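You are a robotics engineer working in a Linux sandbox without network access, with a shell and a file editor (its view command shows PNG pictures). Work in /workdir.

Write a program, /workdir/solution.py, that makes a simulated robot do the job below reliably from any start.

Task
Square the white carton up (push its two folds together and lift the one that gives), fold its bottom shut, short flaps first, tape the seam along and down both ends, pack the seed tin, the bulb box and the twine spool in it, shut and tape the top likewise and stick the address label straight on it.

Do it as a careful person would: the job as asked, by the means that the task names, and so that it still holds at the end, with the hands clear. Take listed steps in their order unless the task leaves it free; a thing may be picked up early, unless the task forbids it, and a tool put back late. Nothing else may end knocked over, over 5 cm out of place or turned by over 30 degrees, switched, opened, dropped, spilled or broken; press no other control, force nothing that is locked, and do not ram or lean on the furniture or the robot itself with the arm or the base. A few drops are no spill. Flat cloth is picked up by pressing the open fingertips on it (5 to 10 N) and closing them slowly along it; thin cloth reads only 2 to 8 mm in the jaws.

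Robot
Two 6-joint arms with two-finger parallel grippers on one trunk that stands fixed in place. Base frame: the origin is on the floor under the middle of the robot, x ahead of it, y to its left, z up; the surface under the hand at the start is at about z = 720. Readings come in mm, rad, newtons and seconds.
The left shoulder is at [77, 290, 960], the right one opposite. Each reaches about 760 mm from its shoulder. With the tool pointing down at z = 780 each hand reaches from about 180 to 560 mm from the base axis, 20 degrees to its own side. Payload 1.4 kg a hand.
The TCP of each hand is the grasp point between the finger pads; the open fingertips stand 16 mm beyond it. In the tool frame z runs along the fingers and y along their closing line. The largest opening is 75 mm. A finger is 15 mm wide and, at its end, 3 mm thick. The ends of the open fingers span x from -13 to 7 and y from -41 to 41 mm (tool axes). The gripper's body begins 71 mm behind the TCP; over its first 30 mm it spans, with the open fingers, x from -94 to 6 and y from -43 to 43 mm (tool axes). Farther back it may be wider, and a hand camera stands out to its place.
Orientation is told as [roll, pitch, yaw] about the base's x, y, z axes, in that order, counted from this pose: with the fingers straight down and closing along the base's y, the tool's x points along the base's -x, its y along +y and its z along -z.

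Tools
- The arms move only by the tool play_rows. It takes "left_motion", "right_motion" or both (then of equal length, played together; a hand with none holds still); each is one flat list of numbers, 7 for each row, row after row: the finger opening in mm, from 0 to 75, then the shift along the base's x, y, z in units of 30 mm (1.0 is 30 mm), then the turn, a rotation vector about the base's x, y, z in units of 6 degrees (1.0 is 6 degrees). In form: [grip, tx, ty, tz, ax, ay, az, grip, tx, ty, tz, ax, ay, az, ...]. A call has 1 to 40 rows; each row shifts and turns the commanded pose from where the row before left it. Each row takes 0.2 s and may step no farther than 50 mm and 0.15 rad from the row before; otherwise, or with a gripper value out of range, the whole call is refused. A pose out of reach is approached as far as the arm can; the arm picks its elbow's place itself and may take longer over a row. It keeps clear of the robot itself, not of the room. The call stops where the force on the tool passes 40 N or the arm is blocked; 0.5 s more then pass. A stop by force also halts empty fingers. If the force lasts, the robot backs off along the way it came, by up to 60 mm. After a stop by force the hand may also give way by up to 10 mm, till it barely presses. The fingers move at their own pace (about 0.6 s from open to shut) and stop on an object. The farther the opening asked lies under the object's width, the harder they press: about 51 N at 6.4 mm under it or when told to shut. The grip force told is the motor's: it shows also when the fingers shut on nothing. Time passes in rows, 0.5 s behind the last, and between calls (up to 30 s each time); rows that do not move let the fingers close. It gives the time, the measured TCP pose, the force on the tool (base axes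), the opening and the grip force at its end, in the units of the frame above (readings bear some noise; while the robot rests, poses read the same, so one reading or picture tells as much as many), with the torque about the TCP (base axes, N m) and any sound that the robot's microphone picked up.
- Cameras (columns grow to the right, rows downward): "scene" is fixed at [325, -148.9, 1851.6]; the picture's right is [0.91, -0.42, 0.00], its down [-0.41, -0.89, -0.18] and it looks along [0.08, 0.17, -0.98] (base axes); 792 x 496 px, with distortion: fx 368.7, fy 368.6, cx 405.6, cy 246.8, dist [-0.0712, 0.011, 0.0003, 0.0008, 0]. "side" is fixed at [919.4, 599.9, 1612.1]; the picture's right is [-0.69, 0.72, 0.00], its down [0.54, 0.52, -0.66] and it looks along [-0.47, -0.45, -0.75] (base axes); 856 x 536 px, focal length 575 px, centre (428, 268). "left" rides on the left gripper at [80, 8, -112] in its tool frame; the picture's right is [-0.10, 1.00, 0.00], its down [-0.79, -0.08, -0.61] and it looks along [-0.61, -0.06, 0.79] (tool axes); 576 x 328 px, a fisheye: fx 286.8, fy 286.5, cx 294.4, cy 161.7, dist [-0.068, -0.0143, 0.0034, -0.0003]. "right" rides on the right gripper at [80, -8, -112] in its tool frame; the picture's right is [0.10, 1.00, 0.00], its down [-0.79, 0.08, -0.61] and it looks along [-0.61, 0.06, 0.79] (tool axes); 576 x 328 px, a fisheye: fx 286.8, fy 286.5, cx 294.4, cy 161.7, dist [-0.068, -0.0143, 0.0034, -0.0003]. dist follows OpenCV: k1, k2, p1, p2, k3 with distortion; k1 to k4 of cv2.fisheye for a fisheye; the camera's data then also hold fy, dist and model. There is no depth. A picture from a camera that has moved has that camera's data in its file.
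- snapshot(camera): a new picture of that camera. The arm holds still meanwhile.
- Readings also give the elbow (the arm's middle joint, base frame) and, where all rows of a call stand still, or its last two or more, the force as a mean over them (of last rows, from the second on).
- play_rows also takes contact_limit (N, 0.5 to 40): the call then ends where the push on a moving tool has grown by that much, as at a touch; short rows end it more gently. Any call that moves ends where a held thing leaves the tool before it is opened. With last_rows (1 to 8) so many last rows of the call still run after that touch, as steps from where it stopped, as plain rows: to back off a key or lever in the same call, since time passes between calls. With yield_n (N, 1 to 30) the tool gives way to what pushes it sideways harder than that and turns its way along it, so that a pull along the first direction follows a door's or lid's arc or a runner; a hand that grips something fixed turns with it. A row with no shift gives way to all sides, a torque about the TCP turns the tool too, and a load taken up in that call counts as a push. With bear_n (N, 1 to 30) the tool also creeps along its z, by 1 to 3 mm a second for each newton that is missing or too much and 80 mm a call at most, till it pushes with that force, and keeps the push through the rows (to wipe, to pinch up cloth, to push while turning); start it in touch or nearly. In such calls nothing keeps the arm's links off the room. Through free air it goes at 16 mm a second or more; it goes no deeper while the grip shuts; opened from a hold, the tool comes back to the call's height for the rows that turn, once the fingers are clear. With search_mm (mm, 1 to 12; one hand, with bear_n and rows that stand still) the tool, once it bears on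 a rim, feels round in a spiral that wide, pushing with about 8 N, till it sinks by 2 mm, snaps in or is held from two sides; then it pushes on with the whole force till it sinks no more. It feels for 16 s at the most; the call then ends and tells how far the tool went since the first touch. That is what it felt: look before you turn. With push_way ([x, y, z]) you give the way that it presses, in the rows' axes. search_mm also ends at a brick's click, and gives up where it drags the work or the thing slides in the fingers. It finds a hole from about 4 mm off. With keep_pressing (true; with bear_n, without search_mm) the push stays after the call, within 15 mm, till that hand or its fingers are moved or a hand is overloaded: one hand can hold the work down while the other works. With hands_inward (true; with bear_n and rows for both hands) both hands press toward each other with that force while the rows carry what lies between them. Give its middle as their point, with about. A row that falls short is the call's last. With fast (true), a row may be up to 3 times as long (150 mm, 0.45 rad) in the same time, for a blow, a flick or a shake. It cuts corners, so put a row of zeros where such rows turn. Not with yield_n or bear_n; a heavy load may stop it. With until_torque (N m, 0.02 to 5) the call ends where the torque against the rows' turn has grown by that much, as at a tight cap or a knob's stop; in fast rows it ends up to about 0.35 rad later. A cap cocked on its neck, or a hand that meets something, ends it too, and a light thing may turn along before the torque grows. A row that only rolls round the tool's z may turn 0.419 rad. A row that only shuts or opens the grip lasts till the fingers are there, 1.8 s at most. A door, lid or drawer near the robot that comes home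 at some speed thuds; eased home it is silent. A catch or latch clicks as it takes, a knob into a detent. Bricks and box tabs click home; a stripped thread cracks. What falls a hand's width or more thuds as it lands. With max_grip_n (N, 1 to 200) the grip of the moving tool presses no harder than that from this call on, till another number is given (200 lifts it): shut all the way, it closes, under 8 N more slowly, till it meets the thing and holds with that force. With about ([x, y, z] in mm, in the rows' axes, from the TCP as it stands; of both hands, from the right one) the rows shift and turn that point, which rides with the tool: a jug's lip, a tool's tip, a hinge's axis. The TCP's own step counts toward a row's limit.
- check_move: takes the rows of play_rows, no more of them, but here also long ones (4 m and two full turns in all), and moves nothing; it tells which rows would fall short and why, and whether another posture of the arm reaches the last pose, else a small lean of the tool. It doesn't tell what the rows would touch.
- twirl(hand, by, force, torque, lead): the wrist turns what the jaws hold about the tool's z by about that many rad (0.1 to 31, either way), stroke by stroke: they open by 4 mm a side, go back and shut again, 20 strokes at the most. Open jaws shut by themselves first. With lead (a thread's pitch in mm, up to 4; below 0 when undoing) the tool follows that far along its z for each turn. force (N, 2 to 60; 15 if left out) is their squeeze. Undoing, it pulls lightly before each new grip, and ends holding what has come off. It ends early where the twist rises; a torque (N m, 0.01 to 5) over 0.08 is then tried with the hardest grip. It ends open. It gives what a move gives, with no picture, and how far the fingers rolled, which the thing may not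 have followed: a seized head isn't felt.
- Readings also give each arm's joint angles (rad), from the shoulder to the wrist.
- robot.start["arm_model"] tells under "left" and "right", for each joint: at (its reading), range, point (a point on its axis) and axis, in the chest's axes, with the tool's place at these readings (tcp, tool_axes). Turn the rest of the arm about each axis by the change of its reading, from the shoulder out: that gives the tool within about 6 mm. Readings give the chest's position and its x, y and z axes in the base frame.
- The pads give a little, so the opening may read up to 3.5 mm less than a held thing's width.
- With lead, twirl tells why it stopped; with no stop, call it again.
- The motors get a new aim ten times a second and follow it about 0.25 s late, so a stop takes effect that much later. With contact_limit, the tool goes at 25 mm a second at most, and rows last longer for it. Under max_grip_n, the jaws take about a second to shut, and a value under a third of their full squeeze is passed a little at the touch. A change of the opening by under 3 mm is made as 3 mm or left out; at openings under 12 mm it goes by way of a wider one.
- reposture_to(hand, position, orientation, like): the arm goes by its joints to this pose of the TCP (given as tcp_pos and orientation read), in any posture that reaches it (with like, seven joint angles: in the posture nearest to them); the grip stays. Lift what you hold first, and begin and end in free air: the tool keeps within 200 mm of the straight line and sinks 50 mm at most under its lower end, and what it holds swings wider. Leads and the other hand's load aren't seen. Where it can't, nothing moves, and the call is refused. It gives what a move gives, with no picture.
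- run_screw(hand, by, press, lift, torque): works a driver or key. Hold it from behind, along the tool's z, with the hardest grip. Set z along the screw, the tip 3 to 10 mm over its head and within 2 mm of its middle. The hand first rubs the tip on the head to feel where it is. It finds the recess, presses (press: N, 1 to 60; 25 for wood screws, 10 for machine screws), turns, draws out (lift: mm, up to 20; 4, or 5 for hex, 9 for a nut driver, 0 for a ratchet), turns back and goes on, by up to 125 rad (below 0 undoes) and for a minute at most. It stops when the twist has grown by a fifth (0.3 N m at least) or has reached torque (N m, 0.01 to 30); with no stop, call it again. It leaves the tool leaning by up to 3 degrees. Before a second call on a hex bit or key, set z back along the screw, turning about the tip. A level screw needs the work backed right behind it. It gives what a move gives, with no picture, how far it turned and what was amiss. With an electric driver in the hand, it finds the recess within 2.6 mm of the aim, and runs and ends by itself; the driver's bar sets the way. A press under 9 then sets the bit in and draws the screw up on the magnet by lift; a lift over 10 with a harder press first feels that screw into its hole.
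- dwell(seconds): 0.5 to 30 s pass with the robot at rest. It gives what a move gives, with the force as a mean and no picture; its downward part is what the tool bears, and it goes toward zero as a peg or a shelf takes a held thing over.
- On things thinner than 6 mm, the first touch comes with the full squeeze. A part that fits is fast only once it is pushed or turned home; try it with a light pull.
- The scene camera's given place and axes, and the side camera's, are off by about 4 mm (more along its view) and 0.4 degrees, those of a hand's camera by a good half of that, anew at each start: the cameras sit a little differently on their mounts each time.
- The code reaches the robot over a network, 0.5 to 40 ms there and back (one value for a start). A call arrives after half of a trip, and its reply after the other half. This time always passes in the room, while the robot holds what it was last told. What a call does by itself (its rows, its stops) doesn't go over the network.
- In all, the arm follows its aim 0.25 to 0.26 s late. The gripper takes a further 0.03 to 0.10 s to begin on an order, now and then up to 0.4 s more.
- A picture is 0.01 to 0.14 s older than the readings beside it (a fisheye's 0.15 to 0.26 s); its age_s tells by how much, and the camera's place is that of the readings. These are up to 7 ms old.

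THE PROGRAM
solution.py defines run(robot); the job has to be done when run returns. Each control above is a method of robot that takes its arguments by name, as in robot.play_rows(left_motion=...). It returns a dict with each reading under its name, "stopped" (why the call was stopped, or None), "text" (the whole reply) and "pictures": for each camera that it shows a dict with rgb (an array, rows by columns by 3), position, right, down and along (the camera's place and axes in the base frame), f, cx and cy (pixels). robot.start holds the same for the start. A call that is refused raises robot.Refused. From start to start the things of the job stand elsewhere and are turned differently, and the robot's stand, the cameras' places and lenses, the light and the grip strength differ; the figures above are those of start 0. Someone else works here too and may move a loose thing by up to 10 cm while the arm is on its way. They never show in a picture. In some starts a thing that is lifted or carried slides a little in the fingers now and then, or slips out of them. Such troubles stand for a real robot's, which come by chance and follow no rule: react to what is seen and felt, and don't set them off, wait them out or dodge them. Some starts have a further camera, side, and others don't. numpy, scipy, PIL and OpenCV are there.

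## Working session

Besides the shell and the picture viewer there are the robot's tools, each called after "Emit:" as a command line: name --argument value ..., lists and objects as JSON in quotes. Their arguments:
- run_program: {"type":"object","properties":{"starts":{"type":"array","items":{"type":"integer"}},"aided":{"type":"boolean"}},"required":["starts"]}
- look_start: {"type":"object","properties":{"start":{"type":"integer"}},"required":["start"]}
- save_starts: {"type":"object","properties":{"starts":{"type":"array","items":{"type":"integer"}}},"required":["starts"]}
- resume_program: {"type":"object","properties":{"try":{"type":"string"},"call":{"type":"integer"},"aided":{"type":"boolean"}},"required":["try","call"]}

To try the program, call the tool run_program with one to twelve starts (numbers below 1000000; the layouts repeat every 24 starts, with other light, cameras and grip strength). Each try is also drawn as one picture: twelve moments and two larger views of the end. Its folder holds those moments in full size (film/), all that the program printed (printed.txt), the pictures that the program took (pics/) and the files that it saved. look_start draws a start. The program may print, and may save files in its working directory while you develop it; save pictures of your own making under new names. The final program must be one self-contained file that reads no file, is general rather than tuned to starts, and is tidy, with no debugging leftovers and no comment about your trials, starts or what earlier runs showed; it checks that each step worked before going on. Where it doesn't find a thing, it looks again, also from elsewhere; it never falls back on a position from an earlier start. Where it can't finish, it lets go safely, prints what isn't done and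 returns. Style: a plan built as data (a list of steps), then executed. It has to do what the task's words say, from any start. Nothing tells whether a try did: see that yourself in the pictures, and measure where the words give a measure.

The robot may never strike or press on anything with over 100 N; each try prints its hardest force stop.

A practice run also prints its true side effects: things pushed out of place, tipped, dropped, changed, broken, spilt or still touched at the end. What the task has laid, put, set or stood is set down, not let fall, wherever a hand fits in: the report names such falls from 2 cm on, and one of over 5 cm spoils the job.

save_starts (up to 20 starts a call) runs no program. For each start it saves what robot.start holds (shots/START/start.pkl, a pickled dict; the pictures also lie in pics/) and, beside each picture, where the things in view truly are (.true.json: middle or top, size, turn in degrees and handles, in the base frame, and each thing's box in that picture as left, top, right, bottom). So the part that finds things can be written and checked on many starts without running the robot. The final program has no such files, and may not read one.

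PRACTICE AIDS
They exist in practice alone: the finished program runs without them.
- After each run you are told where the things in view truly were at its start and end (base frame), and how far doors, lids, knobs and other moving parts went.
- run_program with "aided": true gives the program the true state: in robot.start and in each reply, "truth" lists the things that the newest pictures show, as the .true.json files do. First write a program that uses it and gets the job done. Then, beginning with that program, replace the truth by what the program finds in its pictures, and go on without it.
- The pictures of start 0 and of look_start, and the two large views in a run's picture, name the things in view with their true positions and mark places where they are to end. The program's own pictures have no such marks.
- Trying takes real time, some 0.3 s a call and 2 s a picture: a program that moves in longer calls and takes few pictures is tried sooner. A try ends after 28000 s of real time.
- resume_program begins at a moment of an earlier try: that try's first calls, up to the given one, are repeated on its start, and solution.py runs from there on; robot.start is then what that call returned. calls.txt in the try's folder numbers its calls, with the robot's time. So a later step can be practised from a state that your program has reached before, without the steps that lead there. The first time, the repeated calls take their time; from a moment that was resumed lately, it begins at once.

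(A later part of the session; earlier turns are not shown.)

Emit:
run_program --starts '[162,163,165,166,167,168,169,170,171,172,173,174]'

```text
start 162: the program ran to its end; ended at 1488 s after 614 calls; force stops 0; side effects: none; picture: runs/112_start162/film.png
truly, at the start (base frame, mm): seed tin middle [384.0, -275.0, 734.0], turned 5.0 degrees; white carton inside top [483.0, 81.0, 798.0], turned -117.0 degrees; bulb box middle [438.0, -444.0, 740.0], turned -64.0 degrees; twine spool middle [426.0, 423.0, 740.0], turned -83.0 degrees; address label middle [549.0, -276.0, 795.0], turned -106.0 degrees; white carton right bottom flap middle [367.0, -62.0, 724.0], turned to -0.0 degrees (shut 90.0, open 0.0); white carton back bottom flap middle [376.0, -33.0, 731.0], turned to 0.0 degrees (shut 90.0, open 0.0); white carton back wall middle [456.0, -73.0, 731.0], turned to 178.0 degrees (shut 90.0, open 0.0); white carton back top flap middle [535.0, -113.0, 731.0], turned to 0.0 degrees (shut 90.0, open 0.0); label feeder middle [574.0, -283.0, 757.0], turned -106.0 degrees; white carton front bottom flap middle [444.0, 101.0, 722.0], turned to 0.0 degrees (shut 90.0, open 0.0); red tape gun middle [565.0, 283.0, 749.0], turned 4.0 degrees; white carton left bottom flap middle [461.0, 126.0, 728.0], turned to 0.0 degrees (shut 90.0, open 0.0); white carton left wall middle [537.0, 88.0, 728.0], turned to 2.0 degrees (shut 90.0, open 0.0)
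truly, at the end (base frame, mm): white carton middle [543.0, -12.0, 772.0], turned -131.0 degrees; seed tin middle [483.0, 96.0, 741.0], turned 50.0 degrees; white carton inside top [486.0, 38.0, 728.0], turned -131.0 degrees; bulb box middle [546.0, 39.0, 747.0], turned 47.0 degrees; address label middle [504.0, 14.0, 825.0], turned -43.0 degrees
truly, parts that move: white carton right bottom flap turns from 90 (shut) to 0 (open) degrees: -0 at the start, -1.7 to 118.3 on the way, 89.7 at the end; white carton back bottom flap turns from 90 (shut) to 0 (open) degrees: 0 at the start, -3.6 to 90.3 on the way, 90 at the end; white carton back wall turns from 90 (shut) to 0 (open) degrees: 178 at the start, 45 to 178 on the way, 90.3 at the end; white carton back top flap turns from 90 (shut) to 0 (open) degrees: 0 at the start, -12.7 to 90.3 on the way, 90.3 at the end; white carton front bottom flap turns from 90 (shut) to 0 (open) degrees: 0 at the start, -2.9 to 90.3 on the way, 90 at the end; white carton left bottom flap turns from 90 (shut) to 0 (open) degrees: 0 at the start, -0.2 to 112.9 on the way, 89.7 at the end; white carton left wall turns from 90 (shut) to 0 (open) degrees: 2 at the start, 2 to 135 on the way, 89.7 at the end; white carton left top flap turns from 90 (shut) to 0 (open) degrees: 0 at the start, -0.9 to 105.2 on the way, 90 at the end
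The carton is packed, taped and labelled.

start 163: the program ran to its end; ended at 1496 s after 633 calls; force stops 0; side effects: none; picture: runs/112_start163/film.png
truly, at the start (base frame, mm): seed tin middle [418.0, -224.0, 734.0], turned -169.0 degrees; white carton inside top [460.0, 102.0, 798.0], turned -86.0 degrees; bulb box middle [420.0, -497.0, 740.0], turned 85.0 degrees; twine spool middle [372.0, 350.0, 740.0], turned 73.0 degrees; address label middle [603.0, -346.0, 795.0], turned -91.0 degrees; white carton left bottom flap middle [417.0, 129.0, 728.0], turned to 0.0 degrees (shut 90.0, open 0.0); white carton front bottom flap middle [416.0, 99.0, 722.0], turned to 0.0 degrees (shut 90.0, open 0.0); white carton right bottom flap middle [433.0, -80.0, 724.0], turned to -0.0 degrees (shut 90.0, open 0.0); white carton back bottom flap middle [427.0, -51.0, 731.0], turned to 0.0 degrees (shut 90.0, open 0.0); white carton left wall middle [502.0, 135.0, 728.0], turned to 2.0 degrees (shut 90.0, open 0.0); white carton right wall middle [517.0, -74.0, 724.0], turned to 2.0 degrees (shut 90.0, open 0.0); white carton back wall middle [515.0, -44.0, 731.0], turned to 178.0 degrees (shut 90.0, open 0.0); white carton left top flap middle [587.0, 141.0, 728.0], turned to 0.0 degrees (shut 90.0, open 0.0); white carton front top flap middle [593.0, 112.0, 722.0], turned to 0.0 degrees (shut 90.0, open 0.0); white carton right top flap middle [602.0, -68.0, 724.0], turned to -0.0 degrees (shut 90.0, open 0.0); white carton back top flap middle [604.0, -38.0, 731.0], turned to 0.0 degrees (shut 90.0, open 0.0)
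truly, at the end (base frame, mm): white carton middle [538.0, -35.0, 772.0], turned -131.0 degrees; seed tin middle [480.0, 72.0, 741.0], turned 49.0 degrees; white carton inside top [480.0, 15.0, 728.0], turned -131.0 degrees; bulb box middle [538.0, 16.0, 747.0], turned 45.0 degrees; address label middle [501.0, -1.0, 825.0], turned -42.0 degrees
truly, parts that move: white carton left bottom flap turns from 90 (shut) to 0 (open) degrees: 0 at the start, -0.2 to 113.9 on the way, 89.7 at the end; white carton front bottom flap turns from 90 (shut) to 0 (open) degrees: 0 at the start, -4.1 to 90.3 on the way, 90 at the end; white carton right bottom flap turns from 90 (shut) to 0 (open) degrees: -0 at the start, -1.5 to 118.3 on the way, 89.7 at the end; white carton back bottom flap turns from 90 (shut) to 0 (open) degrees: 0 at the start, -4.9 to 90.3 on the way, 90 at the end; white carton left wall turns from 90 (shut) to 0 (open) degrees: 2 at the start, 2 to 135 on the way, 89.6 at the end; white carton right wall turns from 90 (shut) to 0 (open) degrees: 2 at the start, 2 to 135 on the way, 89.6 at the end; white carton back wall turns from 90 (shut) to 0 (open) degrees: 178 at the start, 45 to 178 on the way, 90.3 at the end; white carton left top flap turns from 90 (shut) to 0 (open) degrees: 0 at the start, -0.6 to 105.2 on the way, 89.9 at the end
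The carton is packed, taped and labelled.

start 165: the program ran to its end; ended at 1644 s after 681 calls; force stops 0; side effects: none; picture: runs/112_start165/film.png
truly, at the start (base frame, mm): white carton middle [451.0, 109.0, 722.0], turned -12.0 degrees; seed tin middle [434.0, -164.0, 734.0], turned 99.0 degrees; white carton inside top [442.0, 65.0, 798.0], turned -12.0 degrees; bulb box middle [419.0, -459.0, 740.0], turned -116.0 degrees; twine spool middle [430.0, 461.0, 740.0], turned -89.0 degrees; address label middle [577.0, -232.0, 795.0], turned -122.0 degrees; white carton left top flap middle [438.0, 198.0, 728.0], turned to 0.0 degrees (shut 90.0, open 0.0); white carton left wall middle [421.0, 115.0, 728.0], turned to 2.0 degrees (shut 90.0, open 0.0); white carton front top flap middle [468.0, 196.0, 722.0], turned to 0.0 degrees (shut 90.0, open 0.0); white carton left bottom flap middle [404.0, 31.0, 728.0], turned to 0.0 degrees (shut 90.0, open 0.0); white carton front bottom flap middle [433.0, 22.0, 722.0], turned to 0.0 degrees (shut 90.0, open 0.0); red tape gun middle [514.0, 304.0, 749.0], turned 10.0 degrees; white carton back wall middle [598.0, 79.0, 731.0], turned to 178.0 degrees (shut 90.0, open 0.0); white carton back top flap middle [615.0, 166.0, 731.0], turned to 0.0 degrees (shut 90.0, open 0.0); white carton back bottom flap middle [580.0, -8.0, 731.0], turned to 0.0 degrees (shut 90.0, open 0.0); label feeder middle [599.0, -245.0, 757.0], turned -122.0 degrees
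truly, at the end (base frame, mm): white carton middle [547.0, -23.0, 772.0], turned -132.0 degrees; seed tin middle [493.0, 88.0, 741.0], turned 48.0 degrees; white carton inside top [490.0, 28.0, 728.0], turned -132.0 degrees; bulb box middle [551.0, 32.0, 747.0], turned -133.0 degrees; twine spool middle [475.0, -15.0, 747.0], turned -157.0 degrees; address label middle [524.0, 2.0, 825.0], turned -45.0 degrees
truly, parts that move: white carton left top flap turns from 90 (shut) to 0 (open) degrees: 0 at the start, -0.2 to 107.9 on the way, 90 at the end; white carton left wall turns from 90 (shut) to 0 (open) degrees: 2 at the start, 2 to 135 on the way, 89.7 at the end; white carton front top flap turns from 90 (shut) to 0 (open) degrees: 0 at the start, -0.3 to 90.3 on the way, 90.3 at the end; white carton left bottom flap turns from 90 (shut) to 0 (open) degrees: 0 at the start, -1 to 114 on the way, 89.7 at the end; white carton front bottom flap turns from 90 (shut) to 0 (open) degrees: 0 at the start, -3.4 to 90.3 on the way, 90 at the end; white carton back wall turns from 90 (shut) to 0 (open) degrees: 178 at the start, 45 to 178 on the way, 90.3 at the end; white carton back top flap turns from 90 (shut) to 0 (open) degrees: 0 at the start, -18.7 to 90.3 on the way, 90.2 at the end; white carton back bottom flap turns from 90 (shut) to 0 (open) degrees: 0 at the start, -4 to 90.3 on the way, 90 at the end
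Trying to tape the top: no tape comes off the gun.
The carton is packed, taped and labelled.

start 166: the program ran to its end; ended at 1491 s after 625 calls; force stops 0; side effects: none; picture: runs/112_start166/film.png
truly, at the start (base frame, mm): seed tin middle [417.0, -321.0, 734.0], turned -76.0 degrees; white carton inside top [472.0, 28.0, 798.0], turned -120.0 degrees; bulb box middle [399.0, -470.0, 740.0], turned -121.0 degrees; twine spool middle [445.0, 415.0, 740.0], turned 30.0 degrees; address label middle [599.0, -338.0, 795.0], turned -64.0 degrees; red tape gun middle [593.0, 272.0, 749.0], turned -9.0 degrees
truly, at the end (base frame, mm): white carton middle [551.0, -47.0, 772.0], turned -133.0 degrees; seed tin middle [498.0, 63.0, 741.0], turned -133.0 degrees; white carton inside top [495.0, 5.0, 728.0], turned -133.0 degrees; bulb box middle [557.0, 11.0, 747.0], turned -134.0 degrees; twine spool middle [482.0, -36.0, 747.0], turned 8.0 degrees; address label middle [512.0, -10.0, 825.0], turned -44.0 degrees
truly, parts that move: white carton left bottom flap turns from 90 (shut) to 0 (open) degrees: 0 at the start, -0.2 to 115.3 on the way, 89.7 at the end; white carton front bottom flap turns from 90 (shut) to 0 (open) degrees: 0 at the start, -5.1 to 90.3 on the way, 90 at the end; white carton left wall turns from 90 (shut) to 0 (open) degrees: 2 at the start, 2 to 135 on the way, 89.6 at the end; white carton left top flap turns from 90 (shut) to 0 (open) degrees: 0 at the start, -1.3 to 105.1 on the way, 90 at the end; white carton front top flap turns from 90 (shut) to 0 (open) degrees: 0 at the start, -0.3 to 90.3 on the way, 90.3 at the end; white carton back bottom flap turns from 90 (shut) to 0 (open)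 degrees: 0 at the start, -6.5 to 90.3 on the way, 90 at the end; white carton back wall turns from 90 (shut) to 0 (open) degrees: 178 at the start, 45 to 178 on the way, 90.4 at the end; white carton right bottom flap turns from 90 (shut) to 0 (open) degrees: -0 at the start, -0.5 to 121.5 on the way, 89.7 at the end
The carton is packed, taped and labelled.

start 167: the program ran to its end; ended at 1698 s after 716 calls; force stops 0; side effects: none; picture: runs/112_start167/film.png
truly, at the start (base frame, mm): seed tin middle [450.0, -228.0, 734.0], turned -32.0 degrees; white carton inside top [451.0, 101.0, 798.0], turned -83.0 degrees; bulb box middle [457.0, -389.0, 740.0], turned 77.0 degrees; twine spool middle [480.0, 551.0, 740.0], turned 27.0 degrees; address label middle [584.0, -276.0, 795.0], turned -66.0 degrees; white carton left bottom flap middle [407.0, 126.0, 728.0], turned to 0.0 degrees (shut 90.0, open 0.0); white carton front bottom flap middle [407.0, 95.0, 722.0], turned to 0.0 degrees (shut 90.0, open 0.0); white carton left wall middle [492.0, 136.0, 728.0], turned to 2.0 degrees (shut 90.0, open 0.0); white carton back bottom flap middle [425.0, -53.0, 731.0], turned to 0.0 degrees (shut 90.0, open 0.0); white carton left top flap middle [576.0, 146.0, 728.0], turned to 0.0 degrees (shut 90.0, open 0.0); white carton front top flap middle [583.0, 117.0, 722.0], turned to 0.0 degrees (shut 90.0, open 0.0); red tape gun middle [556.0, 345.0, 749.0], turned 12.0 degrees; white carton back wall middle [513.0, -43.0, 731.0], turned to 178.0 degrees (shut 90.0, open 0.0); white carton right wall middle [517.0, -73.0, 724.0], turned to 2.0 degrees (shut 90.0, open 0.0); white carton back top flap middle [601.0, -32.0, 731.0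], turned to 0.0 degrees (shut 90.0, open 0.0); label feeder middle [608.0, -265.0, 757.0], turned -66.0 degrees
truly, at the end (base frame, mm): white carton middle [555.0, -29.0, 772.0], turned -133.0 degrees; seed tin middle [498.0, 82.0, 741.0], turned 48.0 degrees; white carton inside top [499.0, 24.0, 728.0], turned -133.0 degrees; bulb box middle [560.0, 25.0, 747.0], turned 44.0 degrees; twine spool middle [480.0, -20.0, 747.0], turned -1.0 degrees; address label middle [516.0, 9.0, 825.0], turned -43.0 degrees
truly, parts that move: white carton left bottom flap turns from 90 (shut) to 0 (open) degrees: 0 at the start, -0.7 to 114 on the way, 89.7 at the end; white carton front bottom flap turns from 90 (shut) to 0 (open) degrees: 0 at the start, -3 to 90.3 on the way, 90 at the end; white carton left wall turns from 90 (shut) to 0 (open) degrees: 2 at the start, 2 to 135 on the way, 89.8 at the end; white carton back bottom flap turns from 90 (shut) to 0 (open) degrees: 0 at the start, -3.7 to 90.3 on the way, 90 at the end; white carton left top flap turns from 90 (shut) to 0 (open) degrees: 0 at the start, -0.5 to 106.4 on the way, 89.9 at the end; white carton front top flap turns from 90 (shut) to 0 (open) degrees: 0 at the start, -1.1 to 90.3 on the way, 90.2 at the end; white carton back wall turns from 90 (shut) to 0 (open) degrees: 178 at the start, 45 to 178 on the way, 90.2 at the end; white carton right wall turns from 90 (shut) to 0 (open) degrees: 2 at the start, 2 to 135 on the way, 89.8 at the end
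Trying to square the carton up: the fingers slipped off the rim of the lower layer.
Trying to pack the seed tin: stopped in row 6 (right hand): the held thing left the tool; the commanded pose is now the measured one.
The carton is packed, taped and labelled.

start 168: the program ran to its end; ended at 1560 s after 661 calls; force stops 0; side effects: none; picture: runs/112_start168/film.png
truly, at the start (base frame, mm): seed tin middle [485.0, -249.0, 734.0], turned 23.0 degrees; white carton inside top [432.0, 54.0, 798.0], turned -87.0 degrees; bulb box middle [499.0, -374.0, 740.0], turned 75.0 degrees; twine spool middle [468.0, 494.0, 740.0], turned 86.0 degrees; address label middle [682.0, -255.0, 795.0], turned -96.0 degrees; white carton back bottom flap middle [395.0, -98.0, 731.0], turned to 0.0 degrees (shut 90.0, open 0.0); white carton left bottom flap middle [390.0, 82.0, 728.0], turned to 0.0 degrees (shut 90.0, open 0.0); white carton front bottom flap middle [388.0, 52.0, 722.0], turned to 0.0 degrees (shut 90.0, open 0.0); white carton back wall middle [484.0, -93.0, 731.0], turned to 178.0 degrees (shut 90.0, open 0.0); white carton left wall middle [475.0, 87.0, 728.0], turned to 2.0 degrees (shut 90.0, open 0.0); white carton back top flap middle [572.0, -89.0, 731.0], turned to 0.0 degrees (shut 90.0, open 0.0); white carton left top flap middle [560.0, 91.0, 728.0], turned to 0.0 degrees (shut 90.0, open 0.0); white carton front top flap middle [565.0, 61.0, 722.0], turned to 0.0 degrees (shut 90.0, open 0.0); label feeder middle [708.0, -258.0, 757.0], turned -96.0 degrees; red tape gun middle [597.0, 334.0, 749.0], turned 7.0 degrees
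truly, at the end (base frame, mm): white carton middle [531.0, -38.0, 772.0], turned -132.0 degrees; seed tin middle [477.0, 76.0, 741.0], turned -131.0 degrees; white carton inside top [474.0, 13.0, 728.0], turned -132.0 degrees; bulb box middle [537.0, 19.0, 747.0], turned 45.0 degrees; twine spool middle [464.0, -28.0, 747.0], turned 51.0 degrees; address label middle [495.0, -7.0, 825.0], turned -42.0 degrees
truly, parts that move: white carton back bottom flap turns from 90 (shut) to 0 (open) degrees: 0 at the start, -6.7 to 90.3 on the way, 90 at the end; white carton left bottom flap turns from 90 (shut) to 0 (open) degrees: 0 at the start, -0.2 to 110.1 on the way, 89.7 at the end; white carton front bottom flap turns from 90 (shut) to 0 (open) degrees: 0 at the start, -4.5 to 90.3 on the way, 90 at the end; white carton back wall turns from 90 (shut) to 0 (open) degrees: 178 at the start, 45 to 178 on the way, 90.5 at the end; white carton left wall turns from 90 (shut) to 0 (open) degrees: 2 at the start, 2 to 135 on the way, 89.5 at the end; white carton back top flap turns from 90 (shut) to 0 (open) degrees: 0 at the start, -11.6 to 90.3 on the way, 90.2 at the end; white carton left top flap turns from 90 (shut) to 0 (open) degrees: 0 at the start, -0.6 to 103 on the way, 89.9 at the end; white carton front top flap turns from 90 (shut) to 0 (open) degrees: 0 at the start, -0.3 to 90.3 on the way, 90.2 at the end
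Trying to tape the bottom: a finger came down on the tape gun.
The carton is packed, taped and labelled.

start 169: the program ran to its end; ended at 1502 s after 621 calls; force stops 0; side effects: none; picture: runs/112_start169/film.png
truly, at the start (base frame, mm): white carton middle [498.0, 91.0, 722.0], turned -101.0 degrees; seed tin middle [368.0, -335.0, 734.0], turned -170.0 degrees; white carton inside top [454.0, 100.0, 798.0], turned -101.0 degrees; bulb box middle [335.0, -456.0, 740.0], turned -159.0 degrees; twine spool middle [312.0, 447.0, 740.0], turned -155.0 degrees; address label middle [505.0, -320.0, 795.0], turned -90.0 degrees; white carton left bottom flap middle [420.0, 137.0, 728.0], turned to 0.0 degrees (shut 90.0, open 0.0); white carton front bottom flap middle [410.0, 108.0, 722.0], turned to 0.0 degrees (shut 90.0, open 0.0); white carton back bottom flap middle [383.0, -39.0, 731.0], turned to 0.0 degrees (shut 90.0, open 0.0); white carton left wall middle [503.0, 121.0, 728.0], turned to 2.0 degrees (shut 90.0, open 0.0); white carton right bottom flap middle [381.0, -70.0, 724.0], turned to -0.0 degrees (shut 90.0, open 0.0); white carton back wall middle [470.0, -56.0, 731.0], turned to 178.0 degrees (shut 90.0, open 0.0); red tape gun middle [464.0, 304.0, 749.0], turned 10.0 degrees; white carton right wall middle [464.0, -86.0, 724.0], turned to 2.0 degrees (shut 90.0, open 0.0); white carton left top flap middle [587.0, 105.0, 728.0], turned to 0.0 degrees (shut 90.0, open 0.0); white carton front top flap middle [585.0, 75.0, 722.0], turned to 0.0 degrees (shut 90.0, open 0.0)
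truly, at the end (base frame, mm): white carton middle [531.0, -26.0, 772.0], turned -133.0 degrees; seed tin middle [470.0, 80.0, 741.0], turned -131.0 degrees; white carton inside top [474.0, 26.0, 728.0], turned -133.0 degrees; bulb box middle [531.0, 27.0, 747.0], turned -133.0 degrees; twine spool middle [456.0, -19.0, 747.0], turned 130.0 degrees; address label middle [494.0, 4.0, 825.0], turned -44.0 degrees; red tape gun middle [460.0, 302.0, 749.0], turned 11.0 degrees
truly, parts that move: white carton left bottom flap turns from 90 (shut) to 0 (open) degrees: 0 at the start, -0.2 to 111.1 on the way, 89.7 at the end; white carton front bottom flap turns from 90 (shut) to 0 (open) degrees: 0 at the start, -2.5 to 90.3 on the way, 90 at the end; white carton back bottom flap turns from 90 (shut) to 0 (open) degrees: 0 at the start, -3 to 90.3 on the way, 90 at the end; white carton left wall turns from 90 (shut) to 0 (open) degrees: 2 at the start, 2 to 135 on the way, 89.6 at the end; white carton right bottom flap turns from 90 (shut) to 0 (open) degrees: -0 at the start, -1.4 to 105.7 on the way, 89.7 at the end; white carton back wall turns from 90 (shut) to 0 (open) degrees: 178 at the start, 45 to 178 on the way, 90.4 at the end; white carton right wall turns from 90 (shut) to 0 (open) degrees: 2 at the start, 2 to 89.9 on the way, 89.6 at the end; white carton left top flap turns from 90 (shut) to 0 (open) degrees: 0 at the start, -0.8 to 105.8 on the way, 89.9 at the end
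Trying to pack the bulb box: the bulb box is not in the fingers.
The carton is packed, taped and labelled.

start 170: the program ran to its end; ended at 1540 s after 649 calls; force stops 0; side effects: none; picture: runs/112_start170/film.png
truly, at the start (base frame, mm): seed tin middle [529.0, -301.0, 734.0], turned 159.0 degrees; white carton inside top [451.0, 83.0, 798.0], turned -78.0 degrees; bulb box middle [563.0, -451.0, 740.0], turned -104.0 degrees; twine spool middle [387.0, 560.0, 740.0], turned 30.0 degrees; address label middle [658.0, -243.0, 795.0], turned -115.0 degrees; white carton left bottom flap middle [405.0, 104.0, 728.0], turned to 0.0 degrees (shut 90.0, open 0.0); white carton front bottom flap middle [408.0, 74.0, 722.0], turned to 0.0 degrees (shut 90.0, open 0.0); white carton left wall middle [488.0, 122.0, 728.0], turned to 2.0 degrees (shut 90.0, open 0.0); white carton back bottom flap middle [440.0, -73.0, 731.0], turned to 0.0 degrees (shut 90.0, open 0.0); white carton left top flap middle [571.0, 140.0, 728.0], turned to 0.0 degrees (shut 90.0, open 0.0); white carton right bottom flap middle [450.0, -101.0, 724.0], turned to -0.0 degrees (shut 90.0, open 0.0); white carton front top flap middle [581.0, 112.0, 722.0], turned to 0.0 degrees (shut 90.0, open 0.0); white carton back wall middle [527.0, -54.0, 731.0], turned to 178.0 degrees (shut 90.0, open 0.0); white carton right wall middle [533.0, -83.0, 724.0], turned to 2.0 degrees (shut 90.0, open 0.0); white carton back top flap middle [614.0, -35.0, 731.0], turned to 0.0 degrees (shut 90.0, open 0.0); red tape gun middle [575.0, 375.0, 749.0], turned 7.0 degrees
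truly, at the end (base frame, mm): seed tin middle [482.0, 93.0, 741.0], turned -134.0 degrees; white carton inside top [482.0, 35.0, 728.0], turned -134.0 degrees; bulb box middle [540.0, 36.0, 747.0], turned -134.0 degrees; twine spool middle [466.0, -9.0, 747.0], turned -68.0 degrees; address label middle [503.0, 16.0, 825.0], turned -43.0 degrees
truly, parts that move: white carton left bottom flap turns from 90 (shut) to 0 (open) degrees: 0 at the start, -0.6 to 111.1 on the way, 89.7 at the end; white carton front bottom flap turns from 90 (shut) to 0 (open) degrees: 0 at the start, -2.6 to 90.3 on the way, 90 at the end; white carton left wall turns from 90 (shut) to 0 (open) degrees: 2 at the start, 2 to 135 on the way, 89.7 at the end; white carton back bottom flap turns from 90 (shut) to 0 (open) degrees: 0 at the start, -3.4 to 90.3 on the way, 90 at the end; white carton left top flap turns from 90 (shut) to 0 (open) degrees: 0 at the start, -0.3 to 104.9 on the way, 89.9 at the end; white carton right bottom flap turns from 90 (shut) to 0 (open) degrees: -0 at the start, -0.8 to 117.8 on the way, 89.7 at the end; white carton front top flap turns from 90 (shut) to 0 (open) degrees: 0 at the start, -0.1 to 90.3 on the way, 90.2 at the end; white carton back wall turns from 90 (shut) to 0 (open) degrees: 178 at the start, 45 to 178 on the way, 90.3 at the end
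The carton is packed, taped and labelled.

start 171: the program ran to its end; ended at 1627 s after 692 calls; force stops 0; side effects: none; picture: runs/112_start171/film.png
truly, at the start (base frame, mm): white carton middle [518.0, 13.0, 722.0], turned -97.0 degrees; seed tin middle [460.0, -340.0, 734.0], turned 32.0 degrees; white carton inside top [474.0, 19.0, 798.0], turned -97.0 degrees; bulb box middle [483.0, -466.0, 740.0], turned -84.0 degrees; twine spool middle [425.0, 387.0, 740.0], turned -47.0 degrees; address label middle [655.0, -378.0, 795.0], turned -118.0 degrees; white carton back bottom flap middle [411.0, -124.0, 731.0], turned to 0.0 degrees (shut 90.0, open 0.0); white carton back wall middle [499.0, -136.0, 731.0], turned to 178.0 degrees (shut 90.0, open 0.0); white carton back top flap middle [587.0, -147.0, 731.0], turned to 0.0 degrees (shut 90.0, open 0.0); white carton front bottom flap middle [430.0, 24.0, 722.0], turned to 0.0 degrees (shut 90.0, open 0.0); label feeder middle [678.0, -391.0, 757.0], turned -118.0 degrees; white carton left bottom flap middle [438.0, 54.0, 728.0], turned to 0.0 degrees (shut 90.0, open 0.0); white carton left wall middle [522.0, 43.0, 728.0], turned to 2.0 degrees (shut 90.0, open 0.0); white carton front top flap middle [607.0, 1.0, 722.0], turned to 0.0 degrees (shut 90.0, open 0.0); red tape gun middle [603.0, 228.0, 749.0], turned 9.0 degrees; white carton left top flap middle [607.0, 32.0, 728.0], turned to 0.0 degrees (shut 90.0, open 0.0)
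truly, at the end (base frame, mm): white carton middle [558.0, -56.0, 772.0], turned -135.0 degrees; seed tin middle [501.0, 57.0, 741.0], turned 47.0 degrees; white carton inside top [503.0, -2.0, 728.0], turned -135.0 degrees; bulb box middle [561.0, -5.0, 747.0], turned 45.0 degrees; address label middle [527.0, -27.0, 825.0], turned -47.0 degrees
truly, parts that move: white carton back bottom flap turns from 90 (shut) to 0 (open) degrees: 0 at the start, -5.7 to 90.3 on the way, 90 at the end; white carton back wall turns from 90 (shut) to 0 (open) degrees: 178 at the start, 45 to 178 on the way, 90.4 at the end; white carton back top flap turns from 90 (shut) to 0 (open) degrees: 0 at the start, -11.7 to 90.3 on the way, 90.3 at the end; white carton front bottom flap turns from 90 (shut) to 0 (open) degrees: 0 at the start, -3.9 to 90.3 on the way, 90 at the end; white carton left bottom flap turns from 90 (shut) to 0 (open) degrees: 0 at the start, -1 to 115.8 on the way, 89.7 at the end; white carton left wall turns from 90 (shut) to 0 (open) degrees: 2 at the start, 2 to 135 on the way, 89.6 at the end; white carton front top flap turns from 90 (shut) to 0 (open) degrees: 0 at the start, -9.4 to 90.3 on the way, 90.2 at the end; white carton left top flap turns from 90 (shut) to 0 (open) degrees: 0 at the start, -0.8 to 106.1 on the way, 89.9 at the end
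Trying to pack the seed tin: the seed tin is not in the fingers.
Trying to pack the seed tin: stopped in row 6 (right hand): the held thing left the tool; the commanded pose is now the measured one.
The carton is packed, taped and labelled.

start 172: the program ran to its end; ended at 1633 s after 690 calls; force stops 0; side effects: none; picture: runs/112_start172/film.png
truly, at the start (base frame, mm): white carton middle [464.0, 109.0, 722.0], turned -79.0 degrees; seed tin middle [451.0, -280.0, 734.0], turned 61.0 degrees; white carton inside top [420.0, 101.0, 798.0], turned -79.0 degrees; bulb box middle [578.0, -450.0, 740.0], turned 148.0 degrees; twine spool middle [512.0, 491.0, 740.0], turned 147.0 degrees; address label middle [551.0, -254.0, 795.0], turned -90.0 degrees; red tape gun middle [549.0, 337.0, 749.0], turned 4.0 degrees; label feeder middle [577.0, -255.0, 757.0], turned -90.0 degrees; white carton left bottom flap middle [375.0, 123.0, 728.0], turned to 0.0 degrees (shut 90.0, open 0.0); white carton left wall middle [459.0, 139.0, 728.0], turned to 2.0 degrees (shut 90.0, open 0.0)
truly, at the end (base frame, mm): white carton middle [534.0, 20.0, 772.0], turned -128.0 degrees; seed tin middle [468.0, 124.0, 741.0], turned 53.0 degrees; white carton inside top [473.0, 68.0, 728.0], turned -128.0 degrees; twine spool middle [441.0, 14.0, 753.0], turned -49.0 degrees; address label middle [495.0, 52.0, 825.0], turned -38.0 degrees
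truly, parts that move: white carton left bottom flap turns from 90 (shut) to 0 (open) degrees: 0 at the start, -0.8 to 110.4 on the way, 89.7 at the end; white carton left wall turns from 90 (shut) to 0 (open) degrees: 2 at the start, 2 to 135 on the way, 89.5 at the end; white carton left top flap turns from 90 (shut) to 0 (open) degrees: 0 at the start, -0.9 to 106 on the way, 89.9 at the end; white carton front top flap turns from 90 (shut) to 0 (open) degrees: 0 at the start, -0.8 to 90.3 on the way, 90.2 at the end; white carton front bottom flap turns from 90 (shut) to 0 (open) degrees: 0 at the start, -6.4 to 90.3 on the way, 90 at the end; white carton back top flap turns from 90 (shut) to 0 (open) degrees: 0 at the start, -1.5 to 90.3 on the way, 90.2 at the end; white carton back wall turns from 90 (shut) to 0 (open) degrees: 178 at the start, 45 to 178 on the way, 90.5 at the end; white carton back bottom flap turns from 90 (shut) to 0 (open) degrees: 0 at the start, -4.4 to 90.3 on the way, 90 at the end
Trying to tape the top: the tape gun has slid in the fingers.
The carton is packed, taped and labelled.

start 173: the program ran to its end; ended at 1582 s after 672 calls; force stops 0; side effects: none; picture: runs/112_start173/film.png
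truly, at the start (base frame, mm): seed tin middle [451.0, -375.0, 734.0], turned 19.0 degrees; white carton inside top [442.0, -5.0, 798.0], turned -82.0 degrees; bulb box middle [495.0, -510.0, 740.0], turned -162.0 degrees; twine spool middle [426.0, 403.0, 740.0], turned -136.0 degrees; address label middle [629.0, -378.0, 795.0], turned -114.0 degrees; white carton left bottom flap middle [398.0, 20.0, 728.0], turned to 0.0 degrees (shut 90.0, open 0.0); white carton front bottom flap middle [398.0, -11.0, 722.0], turned to 0.0 degrees (shut 90.0, open 0.0); white carton left wall middle [482.0, 32.0, 728.0], turned to 2.0 degrees (shut 90.0, open 0.0); white carton back bottom flap middle [420.0, -159.0, 731.0], turned to 0.0 degrees (shut 90.0, open 0.0); white carton left top flap middle [566.0, 44.0, 728.0], turned to 0.0 degrees (shut 90.0, open 0.0); white carton back wall middle [508.0, -147.0, 731.0], turned to 178.0 degrees (shut 90.0, open 0.0); white carton right wall middle [512.0, -177.0, 724.0], turned to 2.0 degrees (shut 90.0, open 0.0); white carton front top flap middle [574.0, 14.0, 722.0], turned to 0.0 degrees (shut 90.0, open 0.0); white carton right top flap middle [596.0, -164.0, 724.0], turned to -0.0 degrees (shut 90.0, open 0.0); white carton back top flap middle [596.0, -134.0, 731.0], turned to 0.0 degrees (shut 90.0, open 0.0); red tape gun middle [633.0, 241.0, 749.0], turned 11.0 degrees
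truly, at the end (base frame, mm): white carton middle [527.0, -25.0, 772.0], turned -134.0 degrees; seed tin middle [473.0, 84.0, 741.0], turned 45.0 degrees; white carton inside top [472.0, 29.0, 728.0], turned -134.0 degrees; bulb box middle [531.0, 28.0, 747.0], turned -136.0 degrees; twine spool middle [455.0, -18.0, 747.0], turned -177.0 degrees; address label middle [497.0, 8.0, 825.0], turned -45.0 degrees
truly, parts that move: white carton left bottom flap turns from 90 (shut) to 0 (open) degrees: 0 at the start, -1 to 117.2 on the way, 89.7 at the end; white carton front bottom flap turns from 90 (shut) to 0 (open) degrees: 0 at the start, -5 to 90.3 on the way, 90 at the end; white carton left wall turns from 90 (shut) to 0 (open) degrees: 2 at the start, 2 to 135 on the way, 89.5 at the end; white carton back bottom flap turns from 90 (shut) to 0 (open) degrees: 0 at the start, -6.6 to 90.3 on the way, 90 at the end; white carton left top flap turns from 90 (shut) to 0 (open) degrees: 0 at the start, -1 to 107.1 on the way, 89.9 at the end; white carton back wall turns from 90 (shut) to 0 (open) degrees: 178 at the start, 45 to 178 on the way, 90.5 at the end; white carton right wall turns from 90 (shut) to 0 (open) degrees: 2 at the start, 2 to 135 on the way, 89.5 at the end; white carton front top flap turns from 90 (shut) to 0 (open) degrees: 0 at the start, -1.7 to 90.3 on the way, 90.2 at the end
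Trying to tape the top: no tape comes off the gun.
The carton is packed, taped and labelled.

start 174: the program ran to its end; ended at 290 s after 174 calls; force stops 0; side effects: none; picture: runs/112_start174/film.png
truly, at the start (base frame, mm): white carton middle [429.0, 125.0, 722.0], turned -96.0 degrees; seed tin middle [413.0, -216.0, 734.0], turned -72.0 degrees; white carton inside top [385.0, 129.0, 798.0], turned -96.0 degrees; bulb box middle [447.0, -394.0, 740.0], turned 91.0 degrees; twine spool middle [469.0, 547.0, 740.0], turned 65.0 degrees; address label middle [522.0, -238.0, 795.0], turned -105.0 degrees; white carton left bottom flap middle [348.0, 163.0, 728.0], turned to 0.0 degrees (shut 90.0, open 0.0); white carton front bottom flap middle [341.0, 134.0, 722.0], turned to 0.0 degrees (shut 90.0, open 0.0); white carton left wall middle [432.0, 155.0, 728.0], turned to 2.0 degrees (shut 90.0, open 0.0); white carton back bottom flap middle [326.0, -15.0, 731.0], turned to 0.0 degrees (shut 90.0, open 0.0); white carton right bottom flap middle [327.0, -46.0, 724.0], turned to -0.0 degrees (shut 90.0, open 0.0); white carton back wall middle [414.0, -24.0, 731.0], turned to 178.0 degrees (shut 90.0, open 0.0); white carton left top flap middle [517.0, 146.0, 728.0], turned to 0.0 degrees (shut 90.0, open 0.0); white carton front top flap middle [518.0, 116.0, 722.0], turned to 0.0 degrees (shut 90.0, open 0.0); white carton right wall middle [411.0, -54.0, 724.0], turned to 2.0 degrees (shut 90.0, open 0.0); white carton back top flap middle [503.0, -33.0, 731.0], turned to 0.0 degrees (shut 90.0, open 0.0)
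truly, at the end (base frame, mm): white carton middle [429.0, 125.0, 722.0], turned -96.0 degrees; seed tin middle [413.0, -216.0, 734.0], turned -72.0 degrees; white carton inside top [385.0, 129.0, 798.0], turned -96.0 degrees; bulb box middle [447.0, -394.0, 740.0], turned 91.0 degrees; twine spool middle [469.0, 547.0, 740.0], turned 65.0 degrees; address label middle [522.0, -238.0, 795.0], turned -105.0 degrees
truly, parts that move: white carton left bottom flap turns from 90 (shut) to 0 (open) degrees: 0 at the start, 0 to 0 on the way, 0 at the end; white carton front bottom flap turns from 90 (shut) to 0 (open) degrees: 0 at the start, 0 to 0 on the way, 0 at the end; white carton left wall turns from 90 (shut) to 0 (open) degrees: 2 at the start, 2 to 2 on the way, 2 at the end; white carton back bottom flap turns from 90 (shut) to 0 (open) degrees: 0 at the start, 0 to 0 on the way, 0 at the end; white carton right bottom flap turns from 90 (shut) to 0 (open) degrees: -0 at the start, -0 to -0 on the way, -0 at the end; white carton back wall turns from 90 (shut) to 0 (open) degrees: 178 at the start, 178 to 178 on the way, 178 at the end; white carton left top flap turns from 90 (shut) to 0 (open) degrees: 0 at the start, 0 to 0 on the way, 0 at the end; white carton front top flap turns from 90 (shut) to 0 (open) degrees: 0 at the start, 0 to 0 on the way, 0 at the end
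Trying to calibrate the arms: the left arm could not be calibrated.
Trying to calibrate the arms: the left arm could not be calibrated.
Trying to calibrate the arms: the left arm could not be calibrated.
Trying to calibrate the arms: the left arm could not be calibrated.
Trying to calibrate the arms: the left arm could not be calibrated.
Trying to calibrate the arms: the left arm could not be calibrated.
Not done: calibrate the arms; find the things; make room beside the bulb box; make room beside the seed tin; choose the working places; lay the tape gun ready; slide the flat carton to its place; square the carton up; stand it bottom up; crease the short bottom flaps; fold the short bottom flaps; tuck the short bottom flaps in; fold the long bottom flaps; tape the bottom; line the carton up; turn it over; pack the seed tin; pack the bulb box; pack the twine spool; crease the short top flaps; fold the short top flaps; tuck the short top flaps in; fold the long top flaps; tape the top; put the tape gun back; stick the label on
```

```bash
cd /workdir; cp solution.py v/solution_run112.py; ls runs/112_start174 runs/112_start174/pics | head -70; cat dev/src/30_flat.py
```

```text
runs/112_start174:
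calls.txt
film
film.png
pics
printed.txt
solution.py

runs/112_start174/pics:
000_left.json
000_left.png
000_right.json
000_right.png
000_scene.json
000_scene.png
000_side.json
000_side.png
003_scene.json
003_scene.png
004_scene.json
004_scene.png
005_scene.json
005_scene.png
006_scene.json
006_scene.png
010_left.json
010_left.png
013_left.json
013_left.png
017_left.json
017_left.png
021_left.json
021_left.png
024_left.json
024_left.png
028_left.json
028_left.png
032_left.json
032_left.png
038_scene.json
038_scene.png
039_scene.json
039_scene.png
040_scene.json
040_scene.png
041_scene.json
041_scene.png
045_left.json
045_left.png
048_left.json
048_left.png
052_left.json
052_left.png
056_left.json
056_left.png
059_left.json
059_left.png
063_left.json
063_left.png
067_left.json
067_left.png
073_scene.json
073_scene.png
074_scene.json
074_scene.png
075_scene.json
075_scene.png
076_scene.json
076_scene.png
080_left.json
# ---------------------------------------------------------------- the flat carton, and calibration on it
# Its frame: x from the fold that stays on the table to the fold that gives, y toward the top flaps.

def flat_features():
    """Points on the flat carton's outline and dark lines: place, outward normal, is it a line."""
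    lines = [((-180, -42), (-180, 42), -X, 0), ((180.3, -45), (180.3, 45), X, 0), ((-31, -40), (-31, 40), X, 1)]
    for s in (1, -1):
        lines += [((-172, s * 122.6), (-38, s * 122.6), s * Y, 0), ((-24, s * 126.7), (172, s * 126.7), s * Y, 0),
                  ((-176.9, s * 54), (-176.9, s * 118), -X, 0), ((177, s * 56), (177, s * 122), X, 0),
                  ((-31.1, s * 56), (-31.1, s * 118), X, 1),
                  ((-170, s * 46.8), (-40, s * 46.8), Y, 1), ((-20, s * 50.7), (170, s * 50.7), Y, 1)]
    rows = []
    for start, end, normal, dark in lines:
        for x, y in np.linspace(start, end, int(norm(np.subtract(end, start)) / 7)):
            rows.append([x, y, np.interp(x, [-180, -30], [7, 12.3]), *normal, dark])
    rows = np.array(rows)
    return rows[:, :3], rows[:, 3:6], rows[:, 6] > 0


FLAT_POINTS, FLAT_NORMALS, FLAT_LINES = flat_features()
FLAT_SLOTS = FLAT_LINES & (abs(FLAT_POINTS[:, 1]) > 55)


def match_flat(picture, camera, flat, reach):
    """Where the flat carton's features show, within some pixels of where they are expected."""
    points, outward = carry(flat, FLAT_POINTS), FLAT_NORMALS @ flat[:3, :3].T
    values, pixels, normals, usable = picture.profiles(points, np.cross(outward, Z), outward, reach + 3, camera)
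    strength = np.where(FLAT_LINES[:, None], (values[:, 24:] + values[:, :-24]) / 2 - values[:, 12:-12],
                        values[:, 10:-14] - values[:, 14:-10])
    best = strength.argmax(1)
    found = usable & (strength.max(1) > 2.5) & (best > 0) & (best < strength.shape[1] - 1)
    if reach > 6 or not picture.fisheye:
        found &= ~FLAT_LINES | FLAT_SLOTS
    else:   # a cut edge that faces the camera shows its thickness
        found &= FLAT_LINES | (((camera[:3, 3] - points) * outward).sum(1) < 0) | (FLAT_NORMALS[:, 1] != 0)
    return FLAT_POINTS[found], pixels[np.arange(len(best)), best + 12][found], normals[found]


def fit_flat(picture, poses, start, reaches):
    """Fit numbers from which poses() makes the camera's and the flat carton's pose; also give the points that agree."""
    for reach in reaches:
        points, pixels, normals = match_flat(picture, *poses(start), reach)

        def misfit(x):
            camera, flat = poses(x)
            return np.r_[((picture.project(carry(flat, points), camera) - pixels) * normals).sum(1),
                         (x - start) * reach / 300]
        fit = least_squares(misfit, start, loss="cauchy", f_scale=reach / 6, max_nfev=15)
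        start = fit.x
    return fit, points[abs(fit.fun[:-len(start)]) < 0.8]


def locate_flat(picture, rescale):
    """The poses of the camera above (its distance fitted, if so asked) and of the flat carton; or None, None."""
    xs, ys = np.arange(50, 900, 4.0), np.arange(-520, 520, 4.0)
    view = picture.colours(grid(shift(z=TABLE + 10), xs, ys)).min(2).astype(np.float32)
    view = cv2.GaussianBlur(np.log(view + 20), (0, 0), 0.8)
    slopes = [cv2.Sobel(view, -1, *order) / 8 for order in ((1, 0), (0, 1))]
    damping = np.hypot(*slopes) + 0.04
    layers = [slope / damping for slope in slopes] + [np.clip(4 * (cv2.medianBlur(view, 5) - view), 0, 0.5)]
    best = (-np.inf,)
    for yaw in range(-180, 180, 2):
        cells = np.round(carry(rz(yaw), FLAT_POINTS)[:, :2] / 4).astype(int) + 56
        weights = np.c_[-carry(rz(yaw), FLAT_NORMALS)[:, :2] * ~FLAT_LINES[:, None], 3 * FLAT_SLOTS]
        score = 0
        for layer, weight in zip(layers, weights.T):
            kernel = np.zeros((113, 113), np.float32)
            np.add.at(kernel, (cells[:, 1], cells[:, 0]), weight)
            score = score + cv2.filter2D(layer, -1, kernel)
        row, column = np.unravel_index(score.argmax(), score.shape)
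        best = max(best, (score.max(), xs[column], ys[row], yaw))

    def poses(x):
        return picture.pose @ shift(z=rescale * x[3]), on_table(*x[:3])
    fit, points = fit_flat(picture, poses, np.r_[best[1:], 0], (5, 3, 2))
    in_slots = (cdist(points, FLAT_POINTS[FLAT_SLOTS]) == 0).sum()
    return poses(fit.x) if len(points) + 2.5 * in_slots > 160 else (None, None)


def find_flat(picture):
    return locate_flat(picture, False)[1]


def locate_camera(picture, flat):
    """A hand camera's true pose from its view of the flat carton, and the weight of each direction; or None."""
    best = (0, None)
    for lean in [(0, 0)] + [(x, y) for x in (-4, 0, 4) for y in (-4, 0, 4) if x or y]:
        fit, points = fit_flat(picture, lambda x: (nudged(picture.pose, x), flat), np.array([0, 0, 0, *lean, 0.0]),
                               (28, 20, 12, 8, 5, 3, 2))
        if len(points) > best[0]:
            best = len(points), fit
        if len(points) > 150:
            break
    count, fit = best
    if count < 100:
        return None
    spread = inverse(fit.jac.T @ fit.jac) + np.diag([0.6, 0.6, 0.6, 0.15, 0.15, 0.15]) ** 2
    return nudged(picture.pose, fit.x), np.linalg.cholesky(inverse(spread)).T


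def fingertip_pixels(arm, picture, backdrop):
    """Where the tips of the open fingers show against the brightest backdrop seen."""
    tips = []
    for tip in ([6, -39.3, 15], [6, 39.3, 15]):
        u, v = picture.project(tip, arm.mount).astype(int)
        patch = cv2.resize(backdrop[v - 25:v + 45, u - 30:u + 30], None, fx=4, fy=4, interpolation=cv2.INTER_CUBIC)
        labels, _ = ndimage.label(patch < np.percentile(patch, [4, 60]).mean())
        rows, columns = np.nonzero(labels == np.bincount(labels[labels > 0]).argmax())
        end = rows < rows.min() + 12
        tips.append((tip, np.array([u - 30, v - 25]) + (np.array([columns[end].mean(), rows.min()]) - 1.5) / 4))
    return tips


def calibrate(arm, views, flat):
    """Fit the arm's errors to its camera's views (picture, joint angles) of the flat carton."""
    backdrop = np.max([picture.grey for picture, _ in views], 0)
    usable = ndimage.binary_erosion(backdrop > 0.55 * np.percentile(backdrop, 85), iterations=2).astype(np.uint8)
    lens = views[0][0]
    tips = fingertip_pixels(arm, lens, backdrop)
    usual = np.array([1, 1, 1, 3, 3, 3, 12, 12, 8, 2.5, 2.5, 2.5, 0.3, 0.3, 0.3])
    sights = []

    def misfit(errors):
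        mount = nudged(arm.mount, errors[9:])
        return np.concatenate([errors / usual] + [(lens.project(tip, mount) - pixel) / 0.7 for tip, pixel in tips]
                              + [weight @ difference(seen, arm.camera_pose(bent, errors))
                                 for bent, seen, weight in sights])
    for picture, bent in views:
        picture.usable, picture.pose = usable, arm.camera_pose(bent)
        found = locate_camera(picture, flat)
        if found:
            sights.append((bent, *found))
            arm.errors = least_squares(misfit, arm.errors, loss="soft_l1", f_scale=2).x
    return len(sights) >= 5 and np.median(abs(misfit(arm.errors))) < 2
```

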